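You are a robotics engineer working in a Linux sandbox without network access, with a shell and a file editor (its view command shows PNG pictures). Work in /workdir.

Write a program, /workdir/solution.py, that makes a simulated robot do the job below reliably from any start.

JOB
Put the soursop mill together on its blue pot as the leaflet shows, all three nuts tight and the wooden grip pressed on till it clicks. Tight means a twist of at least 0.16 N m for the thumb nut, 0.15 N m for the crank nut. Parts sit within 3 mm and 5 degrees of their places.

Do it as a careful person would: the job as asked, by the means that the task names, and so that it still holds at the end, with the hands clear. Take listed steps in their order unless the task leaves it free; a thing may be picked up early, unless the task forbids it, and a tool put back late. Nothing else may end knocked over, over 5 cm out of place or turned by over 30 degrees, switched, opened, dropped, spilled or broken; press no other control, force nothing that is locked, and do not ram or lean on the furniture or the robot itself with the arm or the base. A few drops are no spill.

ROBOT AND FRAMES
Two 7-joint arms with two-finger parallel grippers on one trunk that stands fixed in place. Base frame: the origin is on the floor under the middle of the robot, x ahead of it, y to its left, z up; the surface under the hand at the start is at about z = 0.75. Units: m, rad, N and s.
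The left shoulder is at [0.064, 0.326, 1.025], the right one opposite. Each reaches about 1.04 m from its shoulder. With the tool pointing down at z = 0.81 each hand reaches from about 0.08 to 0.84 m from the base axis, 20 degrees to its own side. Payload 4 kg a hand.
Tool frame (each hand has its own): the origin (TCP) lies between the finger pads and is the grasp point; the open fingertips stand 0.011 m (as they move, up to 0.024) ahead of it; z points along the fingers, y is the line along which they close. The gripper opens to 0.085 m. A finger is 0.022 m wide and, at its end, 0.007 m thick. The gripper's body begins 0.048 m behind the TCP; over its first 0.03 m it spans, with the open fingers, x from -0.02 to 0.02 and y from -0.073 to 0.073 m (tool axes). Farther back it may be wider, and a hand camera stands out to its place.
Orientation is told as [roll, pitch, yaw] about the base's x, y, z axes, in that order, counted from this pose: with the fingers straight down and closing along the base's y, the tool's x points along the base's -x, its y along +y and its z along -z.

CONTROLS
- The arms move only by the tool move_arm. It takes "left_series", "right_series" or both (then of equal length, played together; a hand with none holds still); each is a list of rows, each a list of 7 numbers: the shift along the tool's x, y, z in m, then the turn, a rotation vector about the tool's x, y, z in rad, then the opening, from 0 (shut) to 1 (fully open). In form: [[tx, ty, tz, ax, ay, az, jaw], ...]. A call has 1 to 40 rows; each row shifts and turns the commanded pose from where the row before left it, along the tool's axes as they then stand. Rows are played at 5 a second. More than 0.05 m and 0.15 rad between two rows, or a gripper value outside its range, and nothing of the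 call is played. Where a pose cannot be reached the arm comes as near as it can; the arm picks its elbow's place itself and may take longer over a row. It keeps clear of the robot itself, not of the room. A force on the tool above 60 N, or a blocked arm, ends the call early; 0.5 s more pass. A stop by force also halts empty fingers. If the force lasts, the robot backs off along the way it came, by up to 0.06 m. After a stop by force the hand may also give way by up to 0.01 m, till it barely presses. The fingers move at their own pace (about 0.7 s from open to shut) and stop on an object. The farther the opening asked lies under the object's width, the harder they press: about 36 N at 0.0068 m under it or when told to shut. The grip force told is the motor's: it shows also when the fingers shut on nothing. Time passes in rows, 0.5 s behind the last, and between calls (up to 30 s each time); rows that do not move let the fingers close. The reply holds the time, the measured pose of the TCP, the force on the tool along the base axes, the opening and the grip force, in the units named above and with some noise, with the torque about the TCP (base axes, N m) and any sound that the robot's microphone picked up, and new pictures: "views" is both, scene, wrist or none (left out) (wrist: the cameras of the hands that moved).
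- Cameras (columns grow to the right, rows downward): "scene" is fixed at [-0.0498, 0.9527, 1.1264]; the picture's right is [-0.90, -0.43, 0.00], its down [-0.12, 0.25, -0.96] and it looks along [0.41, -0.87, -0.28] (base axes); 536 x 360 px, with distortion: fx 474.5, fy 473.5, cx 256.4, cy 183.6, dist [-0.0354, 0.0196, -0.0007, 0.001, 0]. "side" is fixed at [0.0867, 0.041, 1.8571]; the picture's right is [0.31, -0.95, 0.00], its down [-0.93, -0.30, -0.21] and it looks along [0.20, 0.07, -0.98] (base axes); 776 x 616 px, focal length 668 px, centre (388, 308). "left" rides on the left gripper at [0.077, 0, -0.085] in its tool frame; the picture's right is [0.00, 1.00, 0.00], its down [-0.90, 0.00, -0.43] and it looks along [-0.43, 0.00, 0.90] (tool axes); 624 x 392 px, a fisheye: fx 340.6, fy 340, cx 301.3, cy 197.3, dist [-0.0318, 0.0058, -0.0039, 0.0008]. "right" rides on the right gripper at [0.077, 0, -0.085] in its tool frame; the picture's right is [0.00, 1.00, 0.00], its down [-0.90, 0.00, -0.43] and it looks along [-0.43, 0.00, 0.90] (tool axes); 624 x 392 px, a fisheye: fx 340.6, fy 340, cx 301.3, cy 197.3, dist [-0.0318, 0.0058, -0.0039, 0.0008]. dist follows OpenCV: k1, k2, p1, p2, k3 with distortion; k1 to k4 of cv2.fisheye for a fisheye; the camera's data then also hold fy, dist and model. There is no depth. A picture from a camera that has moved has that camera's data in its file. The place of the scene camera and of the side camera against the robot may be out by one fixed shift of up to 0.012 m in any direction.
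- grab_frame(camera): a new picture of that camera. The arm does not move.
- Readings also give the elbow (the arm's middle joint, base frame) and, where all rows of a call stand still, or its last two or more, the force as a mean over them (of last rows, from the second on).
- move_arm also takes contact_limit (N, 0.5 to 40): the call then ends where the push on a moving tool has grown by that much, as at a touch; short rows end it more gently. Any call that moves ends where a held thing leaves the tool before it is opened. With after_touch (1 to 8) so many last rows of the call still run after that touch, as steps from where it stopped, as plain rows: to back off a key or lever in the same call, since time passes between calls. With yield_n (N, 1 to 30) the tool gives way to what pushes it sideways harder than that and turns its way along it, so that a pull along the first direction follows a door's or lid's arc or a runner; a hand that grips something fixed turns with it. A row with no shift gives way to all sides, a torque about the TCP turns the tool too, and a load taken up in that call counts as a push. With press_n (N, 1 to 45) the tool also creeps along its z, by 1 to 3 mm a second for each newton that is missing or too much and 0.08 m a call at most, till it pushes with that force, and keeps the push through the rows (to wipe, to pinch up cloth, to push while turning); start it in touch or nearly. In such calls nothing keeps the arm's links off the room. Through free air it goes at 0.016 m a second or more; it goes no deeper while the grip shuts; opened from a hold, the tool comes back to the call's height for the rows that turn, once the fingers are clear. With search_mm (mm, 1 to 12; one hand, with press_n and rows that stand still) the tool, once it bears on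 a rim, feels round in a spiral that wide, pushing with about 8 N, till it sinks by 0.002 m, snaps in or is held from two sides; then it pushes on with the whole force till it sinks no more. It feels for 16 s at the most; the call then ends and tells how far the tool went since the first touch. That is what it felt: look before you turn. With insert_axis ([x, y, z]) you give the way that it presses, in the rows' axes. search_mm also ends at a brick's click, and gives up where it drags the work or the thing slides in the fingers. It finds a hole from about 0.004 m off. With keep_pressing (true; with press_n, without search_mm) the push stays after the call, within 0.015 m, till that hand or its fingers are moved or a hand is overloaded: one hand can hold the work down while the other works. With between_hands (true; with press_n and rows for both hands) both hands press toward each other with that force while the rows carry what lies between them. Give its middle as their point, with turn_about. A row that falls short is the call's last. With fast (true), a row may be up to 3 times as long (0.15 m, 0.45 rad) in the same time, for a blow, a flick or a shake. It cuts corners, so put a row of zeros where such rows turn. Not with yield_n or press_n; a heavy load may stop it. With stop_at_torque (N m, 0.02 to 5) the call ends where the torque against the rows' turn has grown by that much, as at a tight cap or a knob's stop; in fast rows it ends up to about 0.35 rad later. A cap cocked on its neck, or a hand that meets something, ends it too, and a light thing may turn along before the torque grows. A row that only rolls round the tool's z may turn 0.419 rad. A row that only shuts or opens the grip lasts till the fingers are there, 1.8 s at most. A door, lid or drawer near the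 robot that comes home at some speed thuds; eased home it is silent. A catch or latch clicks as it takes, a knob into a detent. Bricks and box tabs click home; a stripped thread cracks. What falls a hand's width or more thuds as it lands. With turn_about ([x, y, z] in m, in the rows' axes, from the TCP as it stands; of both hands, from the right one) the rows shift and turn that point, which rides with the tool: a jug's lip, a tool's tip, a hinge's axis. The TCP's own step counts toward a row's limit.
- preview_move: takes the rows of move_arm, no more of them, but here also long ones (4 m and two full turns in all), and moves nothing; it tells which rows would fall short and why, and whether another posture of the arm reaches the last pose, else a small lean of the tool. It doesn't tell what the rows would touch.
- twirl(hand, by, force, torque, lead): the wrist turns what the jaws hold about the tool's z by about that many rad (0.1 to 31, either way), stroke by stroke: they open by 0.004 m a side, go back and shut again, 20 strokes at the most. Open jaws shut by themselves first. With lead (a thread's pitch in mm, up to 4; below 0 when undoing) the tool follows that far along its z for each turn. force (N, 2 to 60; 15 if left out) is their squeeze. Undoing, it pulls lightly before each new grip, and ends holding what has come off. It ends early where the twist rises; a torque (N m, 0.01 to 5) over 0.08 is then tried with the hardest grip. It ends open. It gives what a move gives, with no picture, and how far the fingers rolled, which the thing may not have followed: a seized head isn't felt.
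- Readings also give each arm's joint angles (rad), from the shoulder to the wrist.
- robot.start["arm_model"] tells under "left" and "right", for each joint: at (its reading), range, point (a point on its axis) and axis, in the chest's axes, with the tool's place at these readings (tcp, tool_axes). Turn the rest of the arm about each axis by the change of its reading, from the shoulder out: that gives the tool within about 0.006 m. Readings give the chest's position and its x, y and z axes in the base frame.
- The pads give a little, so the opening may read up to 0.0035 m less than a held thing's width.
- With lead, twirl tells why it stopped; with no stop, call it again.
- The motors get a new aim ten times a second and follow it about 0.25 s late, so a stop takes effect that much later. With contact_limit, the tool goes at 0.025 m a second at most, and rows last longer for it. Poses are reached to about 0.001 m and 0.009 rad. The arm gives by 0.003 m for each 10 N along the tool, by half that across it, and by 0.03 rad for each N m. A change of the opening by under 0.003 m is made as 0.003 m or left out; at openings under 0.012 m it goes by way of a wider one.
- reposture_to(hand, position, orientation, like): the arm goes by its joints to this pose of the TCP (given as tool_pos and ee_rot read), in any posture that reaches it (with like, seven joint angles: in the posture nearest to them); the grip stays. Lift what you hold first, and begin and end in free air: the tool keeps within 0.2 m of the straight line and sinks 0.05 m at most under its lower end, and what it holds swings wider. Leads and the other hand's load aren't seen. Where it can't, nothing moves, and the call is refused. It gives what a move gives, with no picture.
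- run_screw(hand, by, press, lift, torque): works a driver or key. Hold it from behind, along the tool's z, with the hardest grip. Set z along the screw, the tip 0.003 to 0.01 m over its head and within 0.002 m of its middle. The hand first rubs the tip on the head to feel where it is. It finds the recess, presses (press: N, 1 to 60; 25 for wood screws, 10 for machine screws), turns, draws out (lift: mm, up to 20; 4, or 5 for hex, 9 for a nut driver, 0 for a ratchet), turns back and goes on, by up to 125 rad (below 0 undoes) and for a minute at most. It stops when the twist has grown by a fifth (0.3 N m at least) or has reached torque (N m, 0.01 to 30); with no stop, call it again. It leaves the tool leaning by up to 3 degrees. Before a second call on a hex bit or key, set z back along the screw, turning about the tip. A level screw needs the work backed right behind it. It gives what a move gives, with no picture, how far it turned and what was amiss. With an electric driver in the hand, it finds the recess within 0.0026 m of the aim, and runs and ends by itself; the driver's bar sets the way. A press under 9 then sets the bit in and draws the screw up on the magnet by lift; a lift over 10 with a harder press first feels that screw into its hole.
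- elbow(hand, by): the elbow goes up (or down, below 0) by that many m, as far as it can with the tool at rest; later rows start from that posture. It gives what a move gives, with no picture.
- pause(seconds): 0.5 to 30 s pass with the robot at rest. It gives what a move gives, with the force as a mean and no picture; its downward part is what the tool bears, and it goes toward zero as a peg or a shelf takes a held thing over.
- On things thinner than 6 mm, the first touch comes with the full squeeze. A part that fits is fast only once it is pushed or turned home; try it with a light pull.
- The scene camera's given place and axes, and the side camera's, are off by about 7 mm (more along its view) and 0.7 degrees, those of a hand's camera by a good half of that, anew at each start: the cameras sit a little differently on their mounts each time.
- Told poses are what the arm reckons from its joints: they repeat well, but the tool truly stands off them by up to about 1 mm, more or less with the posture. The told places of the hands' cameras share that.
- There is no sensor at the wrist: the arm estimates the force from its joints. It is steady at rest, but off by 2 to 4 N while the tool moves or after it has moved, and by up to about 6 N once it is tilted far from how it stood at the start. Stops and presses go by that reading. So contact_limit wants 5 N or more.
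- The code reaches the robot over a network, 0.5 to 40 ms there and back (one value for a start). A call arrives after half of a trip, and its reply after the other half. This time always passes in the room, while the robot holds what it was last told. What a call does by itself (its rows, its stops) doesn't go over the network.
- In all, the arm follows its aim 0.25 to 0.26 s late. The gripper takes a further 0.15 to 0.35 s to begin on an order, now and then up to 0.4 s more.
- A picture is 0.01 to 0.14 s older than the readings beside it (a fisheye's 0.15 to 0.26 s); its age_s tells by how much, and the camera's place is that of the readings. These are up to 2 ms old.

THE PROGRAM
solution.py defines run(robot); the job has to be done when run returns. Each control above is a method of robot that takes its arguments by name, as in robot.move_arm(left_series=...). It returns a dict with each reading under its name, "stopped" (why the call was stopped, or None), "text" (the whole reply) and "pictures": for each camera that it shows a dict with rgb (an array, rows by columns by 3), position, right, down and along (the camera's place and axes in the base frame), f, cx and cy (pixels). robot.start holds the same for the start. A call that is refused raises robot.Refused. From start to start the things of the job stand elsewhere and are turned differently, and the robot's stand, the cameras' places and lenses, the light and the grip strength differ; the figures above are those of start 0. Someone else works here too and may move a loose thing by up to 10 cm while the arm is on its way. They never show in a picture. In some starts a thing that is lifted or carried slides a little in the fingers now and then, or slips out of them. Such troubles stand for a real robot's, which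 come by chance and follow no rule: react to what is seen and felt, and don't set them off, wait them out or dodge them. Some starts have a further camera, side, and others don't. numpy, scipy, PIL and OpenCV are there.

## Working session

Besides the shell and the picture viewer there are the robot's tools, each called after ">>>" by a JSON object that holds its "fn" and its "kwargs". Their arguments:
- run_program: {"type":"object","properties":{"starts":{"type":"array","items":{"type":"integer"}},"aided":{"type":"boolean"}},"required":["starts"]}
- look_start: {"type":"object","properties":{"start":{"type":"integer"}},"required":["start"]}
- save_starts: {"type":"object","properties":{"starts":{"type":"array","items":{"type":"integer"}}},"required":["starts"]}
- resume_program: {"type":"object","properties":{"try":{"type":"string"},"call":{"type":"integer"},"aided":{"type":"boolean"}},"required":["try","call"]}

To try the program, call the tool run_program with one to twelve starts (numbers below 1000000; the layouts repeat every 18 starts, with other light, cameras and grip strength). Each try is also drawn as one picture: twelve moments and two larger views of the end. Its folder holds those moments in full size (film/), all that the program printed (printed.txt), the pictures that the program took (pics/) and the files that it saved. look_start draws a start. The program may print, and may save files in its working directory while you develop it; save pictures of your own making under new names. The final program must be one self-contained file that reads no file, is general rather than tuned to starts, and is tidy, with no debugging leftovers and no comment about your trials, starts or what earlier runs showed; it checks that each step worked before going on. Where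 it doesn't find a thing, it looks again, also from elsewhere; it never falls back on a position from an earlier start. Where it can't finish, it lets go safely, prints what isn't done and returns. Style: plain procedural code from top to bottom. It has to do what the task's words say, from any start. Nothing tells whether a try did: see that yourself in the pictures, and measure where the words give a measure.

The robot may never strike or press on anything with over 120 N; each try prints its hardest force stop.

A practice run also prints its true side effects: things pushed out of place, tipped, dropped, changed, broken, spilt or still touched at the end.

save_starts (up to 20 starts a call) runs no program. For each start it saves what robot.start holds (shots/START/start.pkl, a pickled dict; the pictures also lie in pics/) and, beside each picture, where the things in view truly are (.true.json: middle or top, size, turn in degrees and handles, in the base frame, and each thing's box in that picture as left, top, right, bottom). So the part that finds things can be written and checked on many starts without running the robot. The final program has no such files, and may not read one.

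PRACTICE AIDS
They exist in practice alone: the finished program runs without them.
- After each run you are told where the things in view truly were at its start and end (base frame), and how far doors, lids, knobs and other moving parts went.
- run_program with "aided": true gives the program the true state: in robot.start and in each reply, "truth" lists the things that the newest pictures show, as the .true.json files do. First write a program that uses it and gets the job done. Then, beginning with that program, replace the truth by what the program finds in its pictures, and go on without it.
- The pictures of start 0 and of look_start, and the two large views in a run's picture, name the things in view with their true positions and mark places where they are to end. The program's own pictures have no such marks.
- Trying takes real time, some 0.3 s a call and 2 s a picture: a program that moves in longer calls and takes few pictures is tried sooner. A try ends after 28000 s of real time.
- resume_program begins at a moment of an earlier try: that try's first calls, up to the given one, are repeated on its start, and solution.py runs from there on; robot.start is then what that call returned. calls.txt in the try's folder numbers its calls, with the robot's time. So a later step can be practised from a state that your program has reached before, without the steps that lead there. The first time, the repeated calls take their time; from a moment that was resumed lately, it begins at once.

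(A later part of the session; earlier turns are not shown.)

```bash
cd /workdir && cat src/j_steps.py
```

```text
# ---------------------------------------------------------------- the steps of the leaflet

SNUG, TIGHT = 0.1, 0.28
FASTENED = ("first thumb nut", "second thumb nut", "crank nut", "grip")
THREAD = 0.0055  # how far over its seat a nut comes to rest on the start of its thread


def handy_direction():
    """The way for the bar, the rotor and the crank to point in which the hands reach them best."""
    return azimuth(S.places["pot"][:3, 3] - shoulder("left")) + np.radians(110)


def seat_of(name):
    """The pose at which the part is to sit, going by what is known of the mill."""
    _, parent, offset = SEATS[name]
    yaw = handy_direction() if name in ("hopper", "rotor") else azimuth(S.places[parent][:3, 0])
    return pose(apply(S.places[parent], np.array(offset) * MM), UP * (yaw - 0.09 * (name == "hopper")))


def hand_for(name):
    """The hand on whose side the part is laid out, unless its seat is too far for that one."""
    hand, seat = SEATS[name][0], seat_of(name)[:3, 3]
    own, others = (np.hypot(*(seat - shoulder(h))[:2]) for h in (hand, other(hand)))
    return other(hand) if "thumb nut" in name and own > max(others, 0.66) else hand


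def ways_to_sit(name, seat):
    """(cost, pose)s: the seat, turned in each way that comes to the same. The crank is to point the handy way."""
    count = 2 if name in ("hopper", "rotor", "bar", "crank") else 24
    ways = [spun(seat, angle) for angle in np.arange(count) * 2 * np.pi / count]
    return [(0.0, T) for T in ways if name != "crank" or T[:3, 0] @ heading(handy_direction()) > 0]


def rise_for(name, seat):
    """How high over its seat the part is clear of the mill."""
    points = obstacles(name)
    beneath = np.linalg.norm(points[:, :2] - seat[:2, 3], axis=1) < max(PARTS[name].radius + 0.02, 0.085 * (seat[2, 3] < 0.86))
    return points[beneath, 2].max() - seat[2, 3] + 0.019


def screens(*left_out):
    return [(PARTS[name], S.places[name]) for name in S.mounted if name not in left_out]


def move_mill(change):
    for name in ["pot"] + S.mounted:
        S.places[name] = change @ S.places[name]


def follow_mill(views):
    """Measure where the mill stands now; returns whether the views show it near its known place."""
    base, sight = ("hopper", "hopper") if S.mounted else ("pot", "rim")
    T = fit(sight, S.places[base], views, [0.005, 0.005, 0.0002, 0.001, 0.001, 0.01], (12, 10, 8, 6, 5, 4, 3, 2, 1.5, 1),
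            screens(base))
    if match(sight, T, views, screens(base)) < 0.22:
        return False
    move_mill(T @ inv(S.places[base]))
    if S.mounted:
        base, sight = ("bar", "bar") if "bar" in S.mounted else ("hopper", "ears")
        T = fit(sight, best_spin(sight, S.places[base], views, screens(base)), views, [0.0002] * 5 + [0.03], screens=screens(base))
        change = turned(np.eye(4), UP * turn_of(T @ inv(S.places[base]))[2], S.places["hopper"][:3, 3])
        move_mill(change)
    return True


def clear_pot(hand):
    """Take off a hopper that lies askew on the pot and hides it."""
    S.mounted.clear()
    locate(hand, "hopper")
    rearrange(hand, "hopper")


def find_mill(hand):
    """Look for the mill from high above, after it has been moved."""
    base = "hopper" if S.mounted else "pot"
    old = S.places[base]
    views = look_at(hand, old[:3, 3], [(yaw, 0.3) for yaw in (2.2, np.pi, 4.1)], 0.36)
    if not views:
        raise Trouble("the mill cannot be seen")
    starts = [T for x in (-0.08, 0, 0.08) for y in (-0.08, 0, 0.08)
              for T in best_shifted(PARTS[base], [shifted(spun(old, a), [x, y, 0]) for a in np.radians(range(-40, 41, 8))],
                                    views, 0.006, 0.042, [0], 1)]
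    T = max((fit(base, T, views, [0.01, 0.01, 1e-4, 1e-4, 1e-4, 0.1], (6, 4, 3, 2, 1.5, 1)) for T in starts),
            key=lambda T: match(base, T, views))
    if match(base, T, views) < 0.2:
        if not S.mounted and ("hopper" not in S.places or over_pot(middle_of("hopper"))):
            clear_pot(hand)
        raise Trouble("the mill was not found")
    move_mill(T @ inv(old))


def view_seat(hand, name):
    """Views from three sides of where the part is to sit."""
    for again in range(3):
        point = seat_of(name)[:3, 3]
        views = circle(hand, np.r_[point[:2], max(point[2], 0.845)], 0.2 if point[2] < 0.87 else 0.16)
        if len(views) > 1 and follow_mill(views) and np.linalg.norm(seat_of(name)[:3, 3] - point) < 0.015:
            return views
        find_mill(hand)
    raise Trouble(f"the seat of the {name} was not made out")


def measure_seat(name, views):
    """Fit the very thing that the part is to go onto; returns the seat."""
    if name == "rotor":
        S.places["sieve"] = fit("sieve", S.places["sieve"], views, [0.002, 0.002, 0.0003, 0.002, 0.002, 0.001],
                                screens=screens("sieve"))
    if name == "crank":
        S.places["rotor"] = fit("rotor", best_spin("rotor", S.places["rotor"], views, screens("rotor"), 88), views,
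                                [0.001, 0.001, 0.0003, 0.01, 0.01, 0.05], screens=screens("rotor"))
    if name in ("spring", "bush", "bar", "crank"):
        S.places["rotor"] = fit("shaft", S.places["rotor"], views, [0.001, 0.001, 0.0003, 0.02, 0.02, 0.01],
                                (6, 4, 3, 2, 1.5, 1, 1), screens("rotor"), about=UP * 0.015)
    if name == "bar":
        S.places["hopper"] = fit("ears", S.places["hopper"], views, [0.001, 0.001, 0.0003, 0.001, 0.001, 0.02], screens=screens())
    if name in ("crank nut", "grip"):
        crank = fit("crank", best_spin("crank", S.places["crank"], views, screens("crank"), 180), views,
                    [0.001, 0.001, 0.001, 0.02, 0.05, 0.05], (6, 4, 3, 2, 1.5, 1, 1), screens("crank"), about=(0, 0, 0))
        if match("crank", crank, views, screens("crank")) < 0.22:
            raise Trouble("the crank was not made out")
        S.places["crank"] = crank
        S.places["rotor"] = spun(S.places["rotor"], wrap(azimuth(crank[:3, 0]) - azimuth(S.places["rotor"][:3, 0]), np.pi))
    if "thumb nut" in name:
        return fit("stud", seat_of(name), views, [0.0015, 0.0015, 0.0002, 0.001, 0.001, 0.001], (8, 6, 4, 3, 2, 1.5, 1, 1))
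    return seat_of(name)


def seen_on_seat(name, seat, views):
    """(match, pose) of the part on its seat or, if it has to be driven home, a little over that."""
    slack, hiding = [0.002, 0.002, 0.002, 0.04, 0.08 if name == "crank" else 0.04, 0.03], screens(name)
    starts = [shifted(seat, UP * up) for up in ((0, 0.005, 0.01) if name in FASTENED else (0,))]
    if name in ("hopper", "rotor", "crank", "crank nut"):
        starts = [best_spin(name, T, views, hiding, {"crank": 180, "crank nut": 30}.get(name, 90)) for T in starts]
    found = [fit(name, T, views, slack, (8, 6, 4, 3, 2, 1.5, 1, 1), hiding, about=(0, 0, 0)) for T in starts]
    return max(((match(name, T, views, hiding), T) for T in found), key=lambda x: x[0])


def thread_on(hand, start, goal, allowed_short, lever=None):
    """Lower the held part from start to the goal. Where it catches, lift it a little and try beside that spot."""
    glide(hand, carrying(hand, start), 0.02)
    short = lower(hand, goal, 0.002 if gap(start, goal) > 0.04 else 0.0012)
    for count in range(1, 16):
        if short < allowed_short:
            return
        aside = heading(2.4 * count) * (0.5 + 0.12 * count) * MM
        twist = UP * (count % 3 - 1) * (count > 3) * 0.0008 / lever if lever else UP * 0
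        share = min((short + 0.004) / (start[2, 3] - goal[2, 3]), 1.0)
        over, under = (turned(shifted(T, aside), twist, T[:3, 3])
                       for T in (shifted(goal, share * (start[:3, 3] - goal[:3, 3])), goal))
        move(hand, shifted(S.aim[hand], UP * 0.004))
        glide(hand, carrying(hand, over))
        short = lower(hand, under)
    if short >= allowed_short:
        raise Trouble(f"the {S.held[hand].name} does not go down onto its seat")


def bring(hand, name, seat):
    """Fetch the part and lower it as far as it goes by its own weight."""
    S.mounted = [part for part in S.mounted if part != name]
    rise, ways = rise_for(name, seat), ways_to_sit(name, seat)
    fetch(hand, name, ways, rise + 0.002)
    load = S.held[hand]
    goal = best_goal(hand, name, load.pose, load.width, ways, rise)
    if goal is None:
        raise Trouble(f"the {name} cannot be brought over its seat")
    go(hand, carrying(hand, shifted(goal, UP * rise)))
    view = look(hand)
    if not inspect(hand, view):
        raise Trouble(f"the {name} has slid in the fingers")
    base, sight = ("hopper", "hopper") if S.mounted else ("pot", "rim")
    if match(sight, S.places[base], [without(view, [(name, view.tool @ load.pose)])], screens(base), 2.5) < 0.2:
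        raise Trouble("the mill has been moved")
    start = shifted(goal, UP * {"hopper": 0.03, "sieve": 0.02, "rotor": 0.017, "grip": 0.022}.get(name, 0.014))
    if name in ("spring", "bush", "bar", "crank"):
        start = pose(apply(S.places["rotor"], UP * 0.105), goal[:3, :3])
    if name == "bar":
        midway = pose(apply(S.places["rotor"], UP * 0.077), goal[:3, :3])
        thread_on(hand, start, midway, 0.001)
        start = shifted(goal, UP * 0.0195)
    allowed_short = {"spring": 0.008, "bush": 0.008, "grip": 0.0175}.get(name, 0.003 + THREAD * ("nut" in name))
    thread_on(hand, start, goal, allowed_short, {"bar": STUD, "crank": 0.01}.get(name))
    S.places[name] = tool(hand) @ load.pose if name in FASTENED else goal
    S.mounted.append(name)


def straddle(hand, tips, width, yaws=np.pi + np.radians([0, 45, -45, 90, -90])):
    """Set the open fingers upright round a thing of this width, with their tips down to a point."""
    prepare(hand, width + 0.014)
    for yaw in yaws:
        goal = down_at(tips + UP * reach_of_tips(width), yaw)
        high = posture(hand, shifted(goal, UP * 0.04))
        if high and follow(hand, high[1], goal) is not None:
            go(hand, shifted(goal, UP * 0.04))
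            if move(hand, goal, 0.004, contact_limit=8) and gap(tool(hand), goal) > 0.002:
                raise Trouble(f"the {hand} fingers met something on the mill")
            return
    raise Trouble(f"the {hand} hand cannot reach over the mill")


def askew():
    """The turn that lays the crank along the bar."""
    return wrap(azimuth(S.places["bar"][:3, 0]) - azimuth(S.places["crank"][:3, 0]), np.pi)


def turn_crank(width, height):
    """Lead the crank round by its pin or its grip, which has this width at this height, till it lies along the bar.

    Once the crank is fast, this also sets the rotor upright in its play.
    """
    crank, angle = S.places["crank"], askew()
    park("right")
    straddle("left", apply(crank, [PIN, 0, height]), width, azimuth(crank[:3, 0]) + np.array([np.pi, 0]))
    set_opening("left", 0)
    start, goal = S.aim["left"], turned(crank, UP * angle, crank[:3, 3])
    poses = [turned(start, UP * a, crank[:3, 3]) for a in np.linspace(0, angle, 4 + int(abs(angle) / 0.06))[1:]]
    if "crank nut" in S.fast:
        goal = pose([*S.places["hopper"][:2, 3], crank[2, 3]], UP * azimuth(goal[:3, 0]))
        poses += between(poses[-1], goal @ inv(crank) @ start, 5)
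    play("left", poses)
    for name in {"rotor", "crank", "crank nut", "grip"} & set(S.mounted):
        S.places[name] = goal @ inv(crank) @ S.places[name]
    let_go("left")


def on_paddles(rotor):
    """Poses of the open hand, leaning outwards, at which one fingertip stands on a paddle of the rotor."""
    for radius, angle, lean, side in product((0.034, 0.038), np.radians([40, 50, 60, 70, 220, 230, 240, 250]),
                                             np.radians([25, 28, 31]), (1, -1)):
        height = 0.0036 + 0.0218 * (angle % np.pi + 0.011 / radius) / np.radians(108.7)
        tip = spun(spun(rotor, angle) @ pose([radius, 0, height], (0, lean, 0)), side * np.pi / 2) @ DOWN
        yield tip @ pose([0, -side * (OPEN / 2 + 0.0035), -reach_of_tips(OPEN)])


def hold_rotor(hand):
    """Press a fingertip on a paddle, so that the rotor cannot turn, and leave the other hand room at the crank nut."""
    rotor = levelled(S.places["rotor"])
    turning = down_at(apply(rotor, UP * (0.0967 + reach_of_tips(GRASPS["crank nut"][0].width))))
    swept = np.vstack([apply(spun(turning, a), hand_points(0.044, 4).reshape(-1, 3)) for a in np.radians(range(0, 360, 10))])
    points, options = np.r_[obstacles("rotor"), apply(rotor, PARTS["shaft"].cloud)], []
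    for T in on_paddles(rotor):
        room = min(distance_to_hand(T, OPEN, swept), *(clearance(backed(T, by), OPEN, points) for by in (0, 0.02, 0.04)))
        before = room > 0.002 and posture(hand, backed(T, 0.08))
        if before and follow(hand, before[1], T) is not None:
            options.append((0.003 * before[0] - room, T))
    if not options:
        raise Trouble("the rotor cannot be held")
    T = min(options, key=lambda option: option[0])[1]
    prepare(hand, OPEN)
    go(hand, backed(T, 0.08))
    glide(hand, backed(T, 0.03), 0.015)
    if move(hand, shifted(backed(T, 0.004), UP * 0.003), 0.004, contact_limit=8) and gap(tool(hand), T) > 0.011:
        raise Trouble("the fingers met something in the hopper")
    rest()
    free = reading(hand, "wrist_force")[2]
    move(hand, shifted(T, -UP * 0.007), 0.001, contact_limit=6)
    for _ in range(9):
        rest()
        if reading(hand, "wrist_force")[2] - free > 11:
            return
        move(hand, shifted(S.aim[hand], -UP * 0.002), 0.001)
        if tool(hand)[2, 3] < T[2, 3] - 0.012:
            break
    raise Trouble("the finger found no hold on the rotor")


def release_rotor(hand):
    """Take the finger off the paddle and out of the hopper."""
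    move(hand, shifted(tool(hand), UP * 0.004), 0.002)
    move(hand, backed(S.aim[hand], 0.08), 0.015)
    rest()


def screw_down(hand, name, seat):
    """Run the nut between the fingers down its thread and tighten it."""
    height = tool(hand)[2, 3]
    lowest, snug = height - (S.places[name][2, 3] - seat[2, 3]) - 0.0005, False
    for _ in range(12):
        stroke = dict(by=1.0, force=40, torque=TIGHT) if snug else dict(by=15, torque=SNUG)
        reply = note(S.robot.twirl(hand=hand, lead=1.0, **stroke))
        lose_aim(hand)
        S.opening[hand], stopped = width_of(hand), reply["stopped"] or ""
        if "nothing" in stopped:
            S.mounted.remove(name)
            del S.places[name]
            raise Trouble(f"the {name} fell off its thread")
        height = max(height - reply["fingers rolled"] / (2 * np.pi) * MM, lowest)
        glide(hand, down_at([*tool(hand)[:2, 3], height], azimuth(-tool(hand)[:3, 0])))
        if snug and "torque asked for" in stopped:
            return S.fast.append(name)
        snug = bool(stopped)
    raise Trouble(f"the {name} does not come tight")


def tighten(hand, name, seat):
    """Tighten a nut that is held on its thread, or stands on it. For the crank nut one hand has to hold the rotor."""
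    load, holder = S.held[hand], hand if name == "crank nut" else None
    if load and (holder or np.linalg.norm(load.pose[:2, 3]) > 0.0015 or tilt(load.pose) < np.pi - 0.04):
        let_go(hand)
    if holder:
        hold_rotor(holder)
        hand = other(holder)
    if not S.held[hand]:
        straddle(hand, apply(S.places[name], UP * 0.005), GRASPS[name][0].width)
    S.held[hand] = None
    screw_down(hand, name, seat)
    let_go(hand)
    if holder:
        park(hand)
        release_rotor(holder)


def press_grip(hand, seat):
    """Press the grip onto its pin, harder and harder until it clicks: in the fingers if it is held, else with their tips."""
    if S.held[hand]:
        goal, limits = carrying(hand, shifted(seat, -UP * 0.012)), (15, 25)
    else:
        park(hand)
        hand, limits = other(hand), (20, 30, 40)
        straddle(hand, apply(S.places["grip"], UP * 0.048), 0)
        set_opening(hand, 0)
        goal = shifted(S.aim[hand], -UP * (S.places["grip"][2, 3] - seat[2, 3] + 0.04))
    S.held[hand] = None
    for limit in limits:
        if not S.clicked:
            move(hand, goal, 0.002, contact_limit=limit)
    if S.clicked or limit == 40:
        S.fast.append("grip")
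    let_go(hand)


def advance(name):
    """Look at the part's seat and do what is still lacking there; returns whether nothing was."""
    hand = hand_for(name)
    views = view_seat(hand, name)
    seat = measure_seat(name, views)
    score, T = seen_on_seat(name, seat, views)
    S.before = score if S.before is None else S.before
    aside, above = np.linalg.norm(T[:2, 3] - seat[:2, 3]), T[2, 3] - seat[2, 3]
    there = score > max(0.25, S.before + 0.1) and aside < 0.003 and tilt(T) < np.radians(12 if name == "crank" else 7)
    if there:
        S.mounted += [name] * (name not in S.mounted)
        level = name in ("hopper", "sieve", "bar")
        S.places[name] = pose([*T[:2, 3], seat[2, 3]], UP * azimuth(T[:3, 0])) if level else T
        if -0.004 < above < 0.0025 and (name in S.fast or name not in FASTENED):
            return True
    S.clicked = False
    if name == "hopper" and S.mounted:
        clear_pot(hand)
        return False
    if name == "crank nut" and abs(askew()) > np.radians(10):
        turn_crank(0.008, 0.018)
        return False
    if not (there and name in FASTENED):
        bring(hand, name, seat)
    if "nut" in name:
        tighten(hand, name, seat)
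    elif name == "grip":
        press_grip(hand, seat)
    else:
        let_go(hand)
    return False


def line_up(again):
    """Lay the crank along the bar, as in the leaflet; returns whether it was seen to lie so after that."""
    S.places["grip"] = measure_seat("grip", view_seat("left", "grip"))
    aside = np.linalg.norm((S.places["crank"] - S.places["hopper"])[:2, 3])
    if again and abs(askew()) < np.radians(3) and aside < 0.0015 + 0.0005 * again:
        return True
    turn_crank(GRASPS["grip"][0].width, 0.025)
    return False


def withdraw():
    """Bring both hands into free air, and set down what they still hold."""
    for hand in HANDS[::-1]:
        rest()
        lose_aim(hand)
        load = S.held[hand]
        if load:
            move(hand, shifted(S.aim[hand], UP * np.clip(0.94 - (tool(hand) @ load.pose)[2, 3], 0, 0.12)), 0.01)
            set_down(hand, free_places(load.name, [hand], levelled(tool(hand) @ load.pose)))
        elif not way_is_clear(hand, [tool(hand)]):
            set_opening(hand, width_of(hand) + 0.01)
            move(hand, backed(S.aim[hand], 0.06), 0.01)
            rest()
            lose_aim(hand)


def lay_down(hand):
    """Lower what the hand still holds onto whatever is beneath it, and let go."""
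    move(hand, shifted(S.aim[hand], UP * (TABLE - tool(hand)[2, 3])), 0.004, contact_limit=6)
    let_go(hand)


def attempt(step, *arguments):
    """Do a step, after leaving behind what went wrong in the last; None if it goes wrong itself."""
    try:
        if S.troubled:
            withdraw()
        S.troubled = False
        return step(*arguments)
    except Trouble as trouble:
        print(f"Trouble: {trouble}.")
        S.troubled = True


def run(robot):
    begin(robot)
    lacking = list(SEATS)
    if any(attempt(look_round) for _ in range(2)):
        for name in ("grip", "spring"):
            any(attempt(stand_up, name) for _ in range(4))
        while lacking and any(attempt(advance, lacking[0]) for _ in range(8)):
            lacking, S.before = lacking[1:], None
    if not lacking and not any(attempt(line_up, again) for again in range(5)):
        lacking.append("crank along the bar")
    for hand in HANDS:
        attempt(park, hand)
        if S.held[hand]:
            S.troubled = False
            attempt(lay_down, hand)
    print(f"Not done: {', '.join(lacking)}." if lacking else "The mill is together.")
```

```bash
cd /workdir && cat src/g_look.py src/h_find.py
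```

```text
# ---------------------------------------------------------------- looking

def mask_fingers(view, width):
    """Mark the pixels that the hand's own fingers hide."""
    for points in hand_points(width, 3)[:5].reshape(10, -1, 3):
        pixels = np.round(project(view, apply(view.tool, points))).astype(np.int32)
        cv2.fillConvexPoly(view.usable, cv2.convexHull(pixels), 0)
    view.usable[view.rgb.max(2) == 0] = 0
    view.usable = cv2.erode(view.usable, np.ones((5, 5), np.uint8), borderValue=0)


def without(view, things):
    """The view without the pixels that show these (name, pose)s."""
    covered = np.zeros_like(view.usable)
    for name, T in things:
        part = PARTS[name]
        front = ((apply(inv(T), view.pose[:3, 3]) - part.triangles[:, 0]) * part.normals).sum(1) > 0
        for triangle in np.round(project(view, apply(T, part.triangles[front]))).astype(np.int32):
            cv2.fillConvexPoly(covered, triangle, 1)
    return SimpleNamespace(**{**vars(view), "usable": view.usable * (1 - cv2.dilate(covered, np.ones((5, 5))))})


def over_pot(point):
    return np.hypot(*(point - S.places["pot"][:3, 3])[:2]) < 0.07


def painted_out(views, *kept):
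    """The views without the known things, save those named, and the mill if one of them lies in it."""
    if any(name in S.places and over_pot(middle_of(name)) for name in kept):
        kept += ("pot", *S.mounted)
    return [without(view, [thing for thing in S.places.items() if thing[0] not in kept + BOARDS]) for view in views]


def look(hand):
    """A view through the camera of the hand, which has to be at rest."""
    view = make_view(S.robot.grab_frame(camera=hand)["pictures"][hand], tool(hand), S.mount[hand])
    mask_fingers(view, width_of(hand))
    return view


def aimed_at(target, yaw, slant, distance):
    """The tool pose at which the camera looks at the target, at this slant from the vertical."""
    T = down_at((0, 0, 0), yaw) @ pose(turn=(0, CAMERA_SLANT - slant, 0))
    camera = T @ CAMERA
    return shifted(T, target - camera[:3, 2] * distance - camera[:3, 3])


def look_at(hand, target, viewpoints, distance):
    """Views of the target from as near each (yaw, slant) as the arm and the room allow."""
    changes = sorted(((a, b, c) for a in (0, 0.35, -0.35, 0.7, -0.7) for b in (0, 0.2, -0.2, 0.4, -0.4)
                      for c in (0, 0.025, 0.05, 0.09)), key=lambda x: abs(x[0]) + 1.5 * abs(x[1]) + 9 * x[2])
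    views = []
    for yaw, slant in viewpoints:
        for turn, lean, farther in changes:
            T = aimed_at(target, yaw + turn, slant + lean, distance + farther)
            if way_is_clear(hand, [T], 0.015) and travel(hand, T):
                views.append(look(hand))
                break
    return views


def circle(hand, target, distance):
    """Views from three sides with the hand upright over the target, so that the camera's errors cancel."""
    park(other(hand))
    if S.opening[hand] < 0.07:
        prepare(hand, OPEN)
    yaws = np.pi + np.array([-1.5, 0, 1.5]) * np.sign(tool(hand)[1, 0] or 1) * -1
    return look_at(hand, target, [(yaw, CAMERA_SLANT) for yaw in yaws], distance)


def survey(hand, again=0):
    """Views of the hand's half of the table from above; each time again, from other places."""
    park(other(hand))
    side, views = 1 if hand == "left" else -1, []
    for x, y in ((0.36, 0.36), (0.58, 0.36), (0.58, 0.18), (0.56, 0.0), (0.36, 0.12)):
        target = [x, 0.05 + side * y, TABLE] + heading(2.4 * again) * [0.02, 0.06, 0] * (again > 0)
        if travel(hand, aimed_at(target, np.pi, 0.15, 0.39)):
            views.append(look(hand))
    return views


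def calibrate(hand, overviews):
    """Measure how the camera sits on the hand, by the pot's rim; returns whether the views agree."""
    park(other(hand))
    tour = np.radians([(90, 5), (90, 40), (180, 30), (270, 40), (270, 5)])
    views = look_at(hand, apply(S.places["pot"], UP * 0.068), tour, 0.2)
    S.places["pot"], S.mount[hand] = fit_mount(hand, S.places["pot"], views)
    for view in overviews:
        view.pose = view.tool @ CAMERA @ S.mount[hand]
    agreeing = [view for view in overviews if match("rim", S.places["pot"], [view], spread=3) > 0.3]
    S.places["pot"], S.mount[hand] = fit_mount(hand, S.places["pot"], views + agreeing)
    for view in overviews:
        view.pose = view.tool @ CAMERA @ S.mount[hand]
    return len(views) >= 3 and min(match("rim", S.places["pot"], [view]) for view in views) > 0.35


# ---------------------------------------------------------------- how a part lies

WAYS = {  # degrees: the tilts at which a part rests on a flat top, others at which it may be found, and its spins
    "left board": ([0], [], range(-32, 33, 4)), "right board": ([0], [], range(-32, 33, 4)),
    "leaflet": ([0], [], range(-24, 25, 2)), "hopper": ([0], [8, 16], range(0, 180, 6)),
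    "sieve": ([0], [10, 20], [0]), "rotor": ([0], [15, 30, 45, 105], range(0, 180, 15)),
    "spring": ([0, 90], [], [0]), "bush": ([0, 90], [15, 30, 45, 65], [0]), "bar": ([0], [], range(0, 180, 5)),
    "first thumb nut": ([0, 180], [25, 45, 65, 90, 135], [0]), "second thumb nut": ([0, 180], [25, 45, 65, 90, 135], [0]),
    "crank": ([0, 90], [18, 36, 165], range(0, 360, 12)), "crank nut": ([0], [25, 45, 65, 90, 140, 170], [0, 30]),
    "grip": ([0, 85], [68, 102], [0]),
}


def lying_poses(name, lean):
    """Poses in which the part may lie on the plane z = 0 at this tilt, with its middle over the origin."""
    part, poses = PARTS[name], []
    for way in np.linspace(0, 2 * np.pi, max(1, round(24 * np.sin(lean))), endpoint=False):
        for spin in np.radians(WAYS[name][2]):
            T = pose(turn=heading(way) * lean) @ pose(turn=UP * spin)
            height = apply(T, part.cloud)[:, 2]
            if name != "crank" or np.ptp(height) < 0.045:
                poses.append(shifted(T, -apply(T, part.middle) * [1, 1, 0] - UP * min(0, height.min())))
    return poses


def edge_field(view, blur):
    """The view's edge directions, spread over the pixels near them."""
    field = cv2.GaussianBlur(view.edges * view.usable[..., None], (0, 0), blur)
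    return field / (np.hypot(field[..., :1], field[..., 1:]) + np.float32(0.5 / blur + 0.1))


def doubled(normals):
    """Directions in a picture with their angles doubled, as its edges are told."""
    x, y = normals.T
    return np.c_[x ** 2 - y ** 2, 2 * x * y]


def best_shifted(part, poses, views, step, reach, heights, keep):
    """The few of the poses that suit the views best, each shifted to where it suits them best."""
    side = np.arange(-round(reach / step), round(reach / step) + 1) * step
    shifts = np.stack(np.meshgrid(side, side, heights), -1).reshape(-1, 3)
    middle = apply(poses[0], part.middle)
    fields = [edge_field(view, max(0.8, 0.8 * step * view.focal[0] / np.linalg.norm(middle - view.pose[:3, 3])))
              for view in views]
    moves = [project(view, middle + shifts) - project(view, middle) for view in views]
    found = []
    for T in poses:
        scores = []
        for view, field, move in zip(views, fields, moves):
            index, weights = contour(part, T, view, 48)
            pixels, n = pixels_and_normals(view, apply(T, part.points[index]), part.tangents[index] @ T[:3, :3].T)
            wanted = doubled(n) * (weights / (weights.sum() + 0.1))[:, None]
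            scores.append(sample(field, pixels + move[:, None]).reshape(len(move), -1) @ wanted.ravel())
        scores = np.sqrt(np.maximum(scores, 0) + 0.05).sum(0)
        found.append((scores.max(), shifted(T, shifts[scores.argmax()])))
    return [T for _, T in sorted(found, key=lambda x: -x[0])[:keep]]


def misfit(name, T):
    """How far the part at T would float over all that could bear it, or be sunk in the table or a board."""
    points = apply(T, PARTS[name].cloud)
    height = (points[:, 2] - floor_under(points, -0.003)).min()
    if height < 0.003:
        return -height
    return min(height, cKDTree(points).query(obstacles(name), distance_upper_bound=0.02)[0].min())


def along_coils(T, view):
    """How well the edges that the view shows on the spring run round its axis (-1 to 1)."""
    points = apply(T, PARTS["spring"].cloud)
    pixels, n = pixels_and_normals(view, points, unit(np.cross(T[:3, 2], points - T[:3, 3])))
    return (sample(edge_field(view, 1.0), pixels) * doubled(n)).sum(1).mean()


def merit(name, T, views):
    """How well the pose suits every one of the views, and what the part lies on."""
    scores = [match(name, T, [view]) for view in views]
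    coils = min(along_coils(T, view) for view in views) - 0.15 if name == "spring" else 0
    return (match(name, T, views) + np.mean(np.sqrt(scores)) ** 2) / 2 + coils - 15 * max(0, misfit(name, T) - 0.003)


def scan(name, views, point, reach):
    """(merit, pose) of the part's likeliest pose with its middle near the point, at or a little over a level."""
    part, (resting, leaning, _) = PARTS[name], WAYS[name]
    levels = (TABLE + 0.05, TABLE + 0.056) if over_pot(point) else (TABLE, BOARD, RAILS)
    step = float(np.clip(part.radius / 12, 0.0015, 0.008))
    spread = max(1.5, 1.2 * step * max(view.focal[0] / np.linalg.norm(point - view.pose[:3, 3]) for view in views))

    def fitted(poses, tipping, bonus=0.0):
        slack = [0.01, 0.01, 0.0003 + tipping / 30, tipping, tipping, 0.3]
        poses = [fit(name, T, views, slack, np.geomspace(spread, 1, 7)) for T in poses]
        return max(((merit(name, T, views) + bonus, T) for T in poses), key=lambda x: x[0])

    found = []
    for lean in resting + leaning:
        poses = [shifted(T, [point[0], point[1], levels[0]]) for T in lying_poses(name, np.radians(lean))]
        if lean in leaning:
            found.append(fitted(best_shifted(part, poses, views, step, reach, np.arange(0, 0.013, 0.004), 3), 0.3))
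        for level in levels * (lean in resting):
            found.append(fitted(best_shifted(part, poses, views, step, reach, [level - levels[0]], 2), 0.002, 0.05))
    best = max(found, key=lambda x: x[0])
    if leaning:
        middle, tips = apply(best[1], part.middle), np.radians(np.arange(-18, 19, 6))
        poses = [turned(best[1], best[1][:3, :3] @ [a, b, 0], middle) for a in tips for b in tips]
        found.append(fitted(best_shifted(part, poses, views, step / 2, 2.5 * step, step * np.arange(-2.5, 2.6, 0.5), 4), 0.3))
    return max(found, key=lambda x: x[0])


def recognise(name, views, point, reach):
    """As scan, but of less merit where the other kind of brass part suits the views better."""
    score, T = scan(name, views, point, reach)
    rival = {"bush": "first thumb nut", "first thumb nut": "bush", "second thumb nut": "bush"}.get(name)
    if rival and score > 0.3 and rival not in S.mounted and (name == "bush" or rival not in S.places):
        score -= 2 * max(0, scan(rival, views, apply(T, PARTS[name].middle), 0.005)[0] - score)
    if name == "hopper":
        T = fit(name, best_spin("ears", T, views, [(PARTS[name], T)], 90), views, [0.001, 0.001, 0.0003, 0.002, 0.002, 0.05])
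    if name in ("spring", "bush") and T[:3, 2] @ (EASY - T[:3, 3]) < 0:
        T = T @ pose(2 * PARTS[name].middle, (0, np.pi, 0))
    if len(WAYS[name][2]) == 1:
        T = spun(T, azimuth(T[2, :2]))
    return score, T


# ---------------------------------------------------------------- where the parts are

CELL = 0.002
GRID = np.stack(np.meshgrid(np.arange(0.2, 0.92, CELL), np.arange(-0.8, 0.7, CELL), indexing="ij"), -1)


def cells_at(z):
    return np.dstack([GRID, np.full(GRID.shape[:2], z)])


def ramp(value, low, high):
    return np.clip((value - low) / (high - low), 0, 1)


def tones(rgb):
    """Logarithms of red over green, of green over blue, and of brightness."""
    r, g, b = np.log(rgb + 8).transpose(2, 0, 1)
    return np.dstack([r - g, g - b, np.maximum(np.maximum(r, g), b)])


def likeness(view, look_of):
    """For each pixel, how much it has this look (0 to 1). Colours are judged against the table's wood."""
    tone = tones(view.smooth)
    pixels = project(view, cells_at(TABLE)[65:300:4, 150:690:4])
    table = sample(tone, pixels[in_sight(view, pixels)])
    warm = table[(table[:, 0] > 0.12) & (table[:, 0] < 0.45)]
    red, yellow, light = (tone - (np.median(warm, axis=0) if len(warm) > 20 else [0.24, 0.32, 5.0])).transpose(2, 0, 1)
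    grey = ramp(-red, 0.04, 0.14) * ramp(-yellow, 0.0, 0.12)
    slope = np.sqrt(sum(cv2.Sobel(tone, cv2.CV_32F, *order, scale=1 / 8) ** 2 for order in ((1, 0), (0, 1))) @ np.ones(3, np.float32))
    shade = cv2.medianBlur(np.uint8(np.clip(light * 80 + 150, 0, 255)), 31) / 80 - 150 / 80 - light
    alone = ramp(-cv2.blur(grey, (41, 41)), -0.55, -0.3)
    return {"busy": ramp(slope, 0.015, 0.06),
            "metal": ramp(slope, 0.015, 0.06) * cv2.dilate(grey, np.ones((3, 3))),
            "pale": grey * ramp(light, -0.3, -0.05) * ramp(red, -0.5, -0.35),
            "dark": grey * ramp(-light, 0.2, 0.6),
            "steel": grey * np.maximum(ramp(shade, 0.0, 0.3), alone) * ramp(cv2.blur(slope, (3, 3)), 0.02, 0.08),
            "navy": ramp(-yellow, 0.2, 0.4) * ramp(-light, 0.1, 0.5),
            "blue": ramp(-yellow, 0.45, 0.6) * ramp(-red, 0.35, 0.5),
            "red": ramp(red, 0.4, 0.7),
            "brown": ramp(red - 0.3 * yellow, 0.04, 0.12) * ramp(-red, -0.45, -0.3),
            "brass": ramp(yellow - 1.5 * red, 0.12, 0.35) * ramp(yellow, -0.15, 0.05)}[look_of]


def seen_from_above(views, images, z):
    """The mean of the images, redrawn on the level plane at height z, and how well each cell of it is seen."""
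    total, weight = 0, 0
    for view, image in zip(views, images):
        pixels, rays = project(view, cells_at(z)), cells_at(z) - view.pose[:3, 3]
        good = in_sight(view, pixels) * ramp(-unit(rays)[..., 2], 0.5, 0.85)
        total, weight = total + sample(image, pixels) * good, weight + good
    return (total / (weight + 1e-6)).astype(np.float32), np.minimum(weight * 3, 1).astype(np.float32)


def off_board_edges(z):
    cells = cells_at(z).reshape(-1, 3)
    return (floor_under(cells, -0.006) == floor_under(cells, 0.008)).reshape(GRID.shape[:2])


def find_table(views):
    """The cells of the table's top before the leaflet. The wall stands at its right edge."""
    busy, seen = seen_from_above(views, [likeness(view, "busy") for view in views], TABLE)
    x, y = GRID[..., 0], GRID[..., 1]
    middle = S.places["right board"][:2, 3]
    edges = []
    for axis, span in enumerate((np.abs(y - middle[1] - 0.35) < 0.5, np.abs(x - middle[0] - 0.05) < 0.2)):
        weight = seen * span * off_board_edges(TABLE)
        line, share = GRID[..., axis].mean(1 - axis), (busy * weight).sum(1 - axis) / (weight.sum(1 - axis) + 10)
        edges.append(max(line[(share > 0.6) & (line < middle[axis] - 0.13)], default=middle[axis] - 0.2))
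    S.wall = edges[1] - 0.008
    return ((x > edges[0] + 0.004) & (y > edges[1] + 0.004) & (y < edges[1] + 1.23)
            & (apply(inv(S.places["leaflet"]), cells_at(TABLE))[..., 0] < -0.105))


def contrast(value, seen, outline):
    """For each cell, by how much the value is greater inside an outline laid on it than just around that."""
    means = []
    for kernel in (outline <= 0, (outline > 0) & (outline < 0.012)):
        total, weight = (cv2.filter2D(image, -1, kernel / kernel.sum(), borderType=0) for image in (value * seen, seen))
        means.append(total / (0.5 + 0.5 * weight))
    return cv2.GaussianBlur(means[0] - 0.7 * means[1], (0, 0), 1)


SIGNS = {  # a thing's look, the height at which that shows, and where: half sides of an oblong, radii from and to around it
    "pot": ("navy", 0.818, 0, 0, 0.073, 0.081), "leaflet": ("pale", TABLE, 0.012, 0.21, 0, 0),
    "left board": ("pale", BOARD, 0.154, 0.134, 0, 0), "right board": ("pale", BOARD, 0.154, 0.134, 0, 0),
    "hopper": ("metal", 0.8235, 0, 0, 0.075, 0.085), "sieve": ("metal", 0.761, 0, 0, 0, 0.046),
    "rotor": ("red", 0.768, 0, 0, 0, 0.045), "bar": ("blue", 0.772, 0.1, 0.012, 0, 0),
    "grip": ("brown", 0.771, 0, 0, 0, 0.016), "crank nut": ("dark", 0.769, 0, 0, 0, 0.013),
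    "bush": ("brass", 0.763, 0, 0, 0, 0.011), "first thumb nut": ("brass", 0.769, 0, 0, 0, 0.012),
    "second thumb nut": ("brass", 0.769, 0, 0, 0, 0.012), "spring": ("steel", 0.767, 0, 0, 0, 0.009),
    "crank": ("metal", 0.768, 0.028, 0, 0, 0.017),
}


def likely_spots(name, views, where):
    """(likelihood, pose on the table)s, the likeliest first, at which the views show something with the thing's look."""
    look_of, z, a, b, inner, outer = SIGNS[name]
    value, seen = seen_from_above(views, [likeness(view, look_of) for view in views], z)
    if look_of == "metal":
        seen *= off_board_edges(z)
    if look_of in ("metal", "steel"):
        big = obstacles(name, *(set(PARTS) - {"pot", "hopper", "rotor", "bar"}))
        seen *= (cKDTree(big[:, :2]).query(GRID, distance_upper_bound=0.008)[0] > 1) * ndimage.binary_erosion(where, iterations=4)
    size = np.hypot(a, b) + outer
    x, y = (np.indices([2 * round(size / CELL) + 15] * 2) - round(size / CELL) - 7) * CELL
    yaws = np.radians([spin for spin in WAYS[name][2] if spin < 180] if a else [0])
    away = [np.hypot(np.maximum(abs(x * c + y * s) - a, 0), np.maximum(abs(y * c - x * s) - b, 0)) for c, s, _ in map(heading, yaws)]
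    scores = np.array([contrast(value, seen, np.maximum(inner - d, d - outer)) for d in away]) * where
    score = scores.max(0)
    peaks = (score == ndimage.maximum_filter(score, int(max(size, 0.02) / CELL) | 1)) & (score > max(0.02, 0.5 * score.max()))
    return [(score[i, j] / score.max(), pose([*GRID[i, j], TABLE], UP * yaws[scores[:, i, j].argmax()]))
            for i, j in sorted(np.argwhere(peaks), key=lambda ij: -score[tuple(ij)])]


def best_views(views, point, count=3):
    """The views that show the point best."""
    def quality(view):
        ring = point + 0.02 * np.array([heading(a) for a in range(6)] + [np.zeros(3)])
        return in_sight(view, project(view, ring)).mean() / np.linalg.norm(point - view.pose[:3, 3]) ** 2

    return [view for view in sorted(views, key=quality, reverse=True)[:count] if quality(view) > 0]


def middle_of(name):
    return apply(S.places[name], PARTS[name].middle)


def take_stock(views, wanted=None, afresh=False):
    """Find each loose part, the wanted one first, that is not known or no longer where it was."""
    loose = sorted((name for name in SIGNS if name in SEATS and name not in S.mounted), key=lambda name: name != wanted)
    for name in loose:
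        if name in S.places and (afresh and PARTS[name].radius < 0.045
                                 or match(name, S.places[name], best_views(views, middle_of(name)), spread=2) < 0.3):
            del S.places[name]
    for name in (name for name in loose if name not in S.places):
        unexplained, best = painted_out(views), 0.0
        for likely, spot in likely_spots(name, unexplained, S.table)[:5]:
            point = apply(spot, UP * (SIGNS[name][1] - TABLE))
            own_side = (point[1] > S.places["pot"][1, 3]) == (SEATS[name][0] == "left")
            near, bonus = best_views(unexplained, point), 0.5 * likely * (name != "bush") + 0.35 * own_side
            if near and best < bonus + 0.55 and not any(n == name and np.hypot(*(point - p)[:2]) < 0.02 for n, p in S.wrong):
                score, T = recognise(name, near, point, 0.008 + 0.4 * min(PARTS[name].radius, 0.05))
                if score > 0.25 and score + bonus > best:
                    best, S.places[name] = score + bonus, T


def find_fittings(views):
    """Find the boards, the leaflet and the table's edges; returns whether they were seen."""
    x, y = (GRID - S.places["pot"][:2, 3]).transpose(2, 0, 1)
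    for name, where in zip((*BOARDS, "leaflet"), (y > 0.15, y < -0.15, (x > 0.09) & (np.abs(y) < 0.25))):
        spots = likely_spots(name, views, where & (x < 0.1 + 0.3 * (name == "leaflet")))
        if not spots:
            return False
        S.places[name] = spots[0][1] @ pose([0.085, 0, 0]) if name == "leaflet" else fit(
            name, spots[0][1], views, [0.01, 0.01, 1e-4, 1e-4, 1e-4, 0.1], (6, 5, 4, 3, 2, 1.5, 1))
    S.places["stands"] = S.places["right board"]
    S.table = find_table(painted_out(views))
    return all(match(name, S.places[name], best_views(views, middle_of(name))) > 0.2 for name in BOARDS)


def look_round():
    """Find the pot, set the cameras right by it, and find everything else."""
    for again in range(3):
        overviews = {hand: survey(hand, again) for hand in HANDS}
        views = overviews["left"] + overviews["right"]
        spots = likely_spots("pot", views, (np.abs(GRID - [0.53, 0.03]) < [0.25, 0.35]).all(2))
        if spots:
            S.places["pot"] = spots[0][1]
            if all(calibrate(hand, overviews[hand]) for hand in HANDS[::-1]) and find_fittings(views):
                take_stock(views)
                return True
    raise Trouble("the pot and the boards were not made out")


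def locate(hand, name):
    """Measure from close by how a loose part and its neighbours lie; search the table and the mill if it is not there."""
    for again in range(4):
        if name in S.places:
            point, distance = middle_of(name), 0.14 + 0.9 * PARTS[name].radius
            views = circle(hand, point, distance)
            if len(views) < 2:
                views += circle(other(hand), point, distance)
            score, T = recognise(name, painted_out(views, name), point, 0.012 + 0.018 * over_pot(point)) if views else (0, None)
            if score > 0.33:
                S.places[name] = T
                for near in neighbours(name, 0.05):
                    if match(near, S.places[near], painted_out(views, near)) < 0.4:
                        score, T = recognise(near, painted_out(views, near), middle_of(near), 0.008)
                        S.places[near] = T if score > 0.4 else S.places[near]
                return
            del S.places[name]
            S.wrong.append((name, point))
        S.searches[name] += 1
        if S.searches[name] > 7:
            break
        take_stock(survey(other(hand), again) + survey(hand, again), name, again > 0)
        if name in ("hopper", "sieve", "rotor") and (name not in S.places or again == 2):
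            S.places[name] = shifted(S.places["pot"], UP * 0.055)
    S.wrong.clear()
    raise Trouble(f"the {name} was not found")


def neighbours(name, within):
    """The loose parts that lie within this distance of a part, the nearest first."""
    own = cKDTree(apply(S.places[name], PARTS[name].cloud))
    distance = {near: own.query(apply(T, PARTS[near].cloud))[0].min() for near, T in S.places.items()
                if near in SEATS and near not in S.mounted and near != name}
    return [near for near in sorted(distance, key=distance.get) if distance[near] < within]
```

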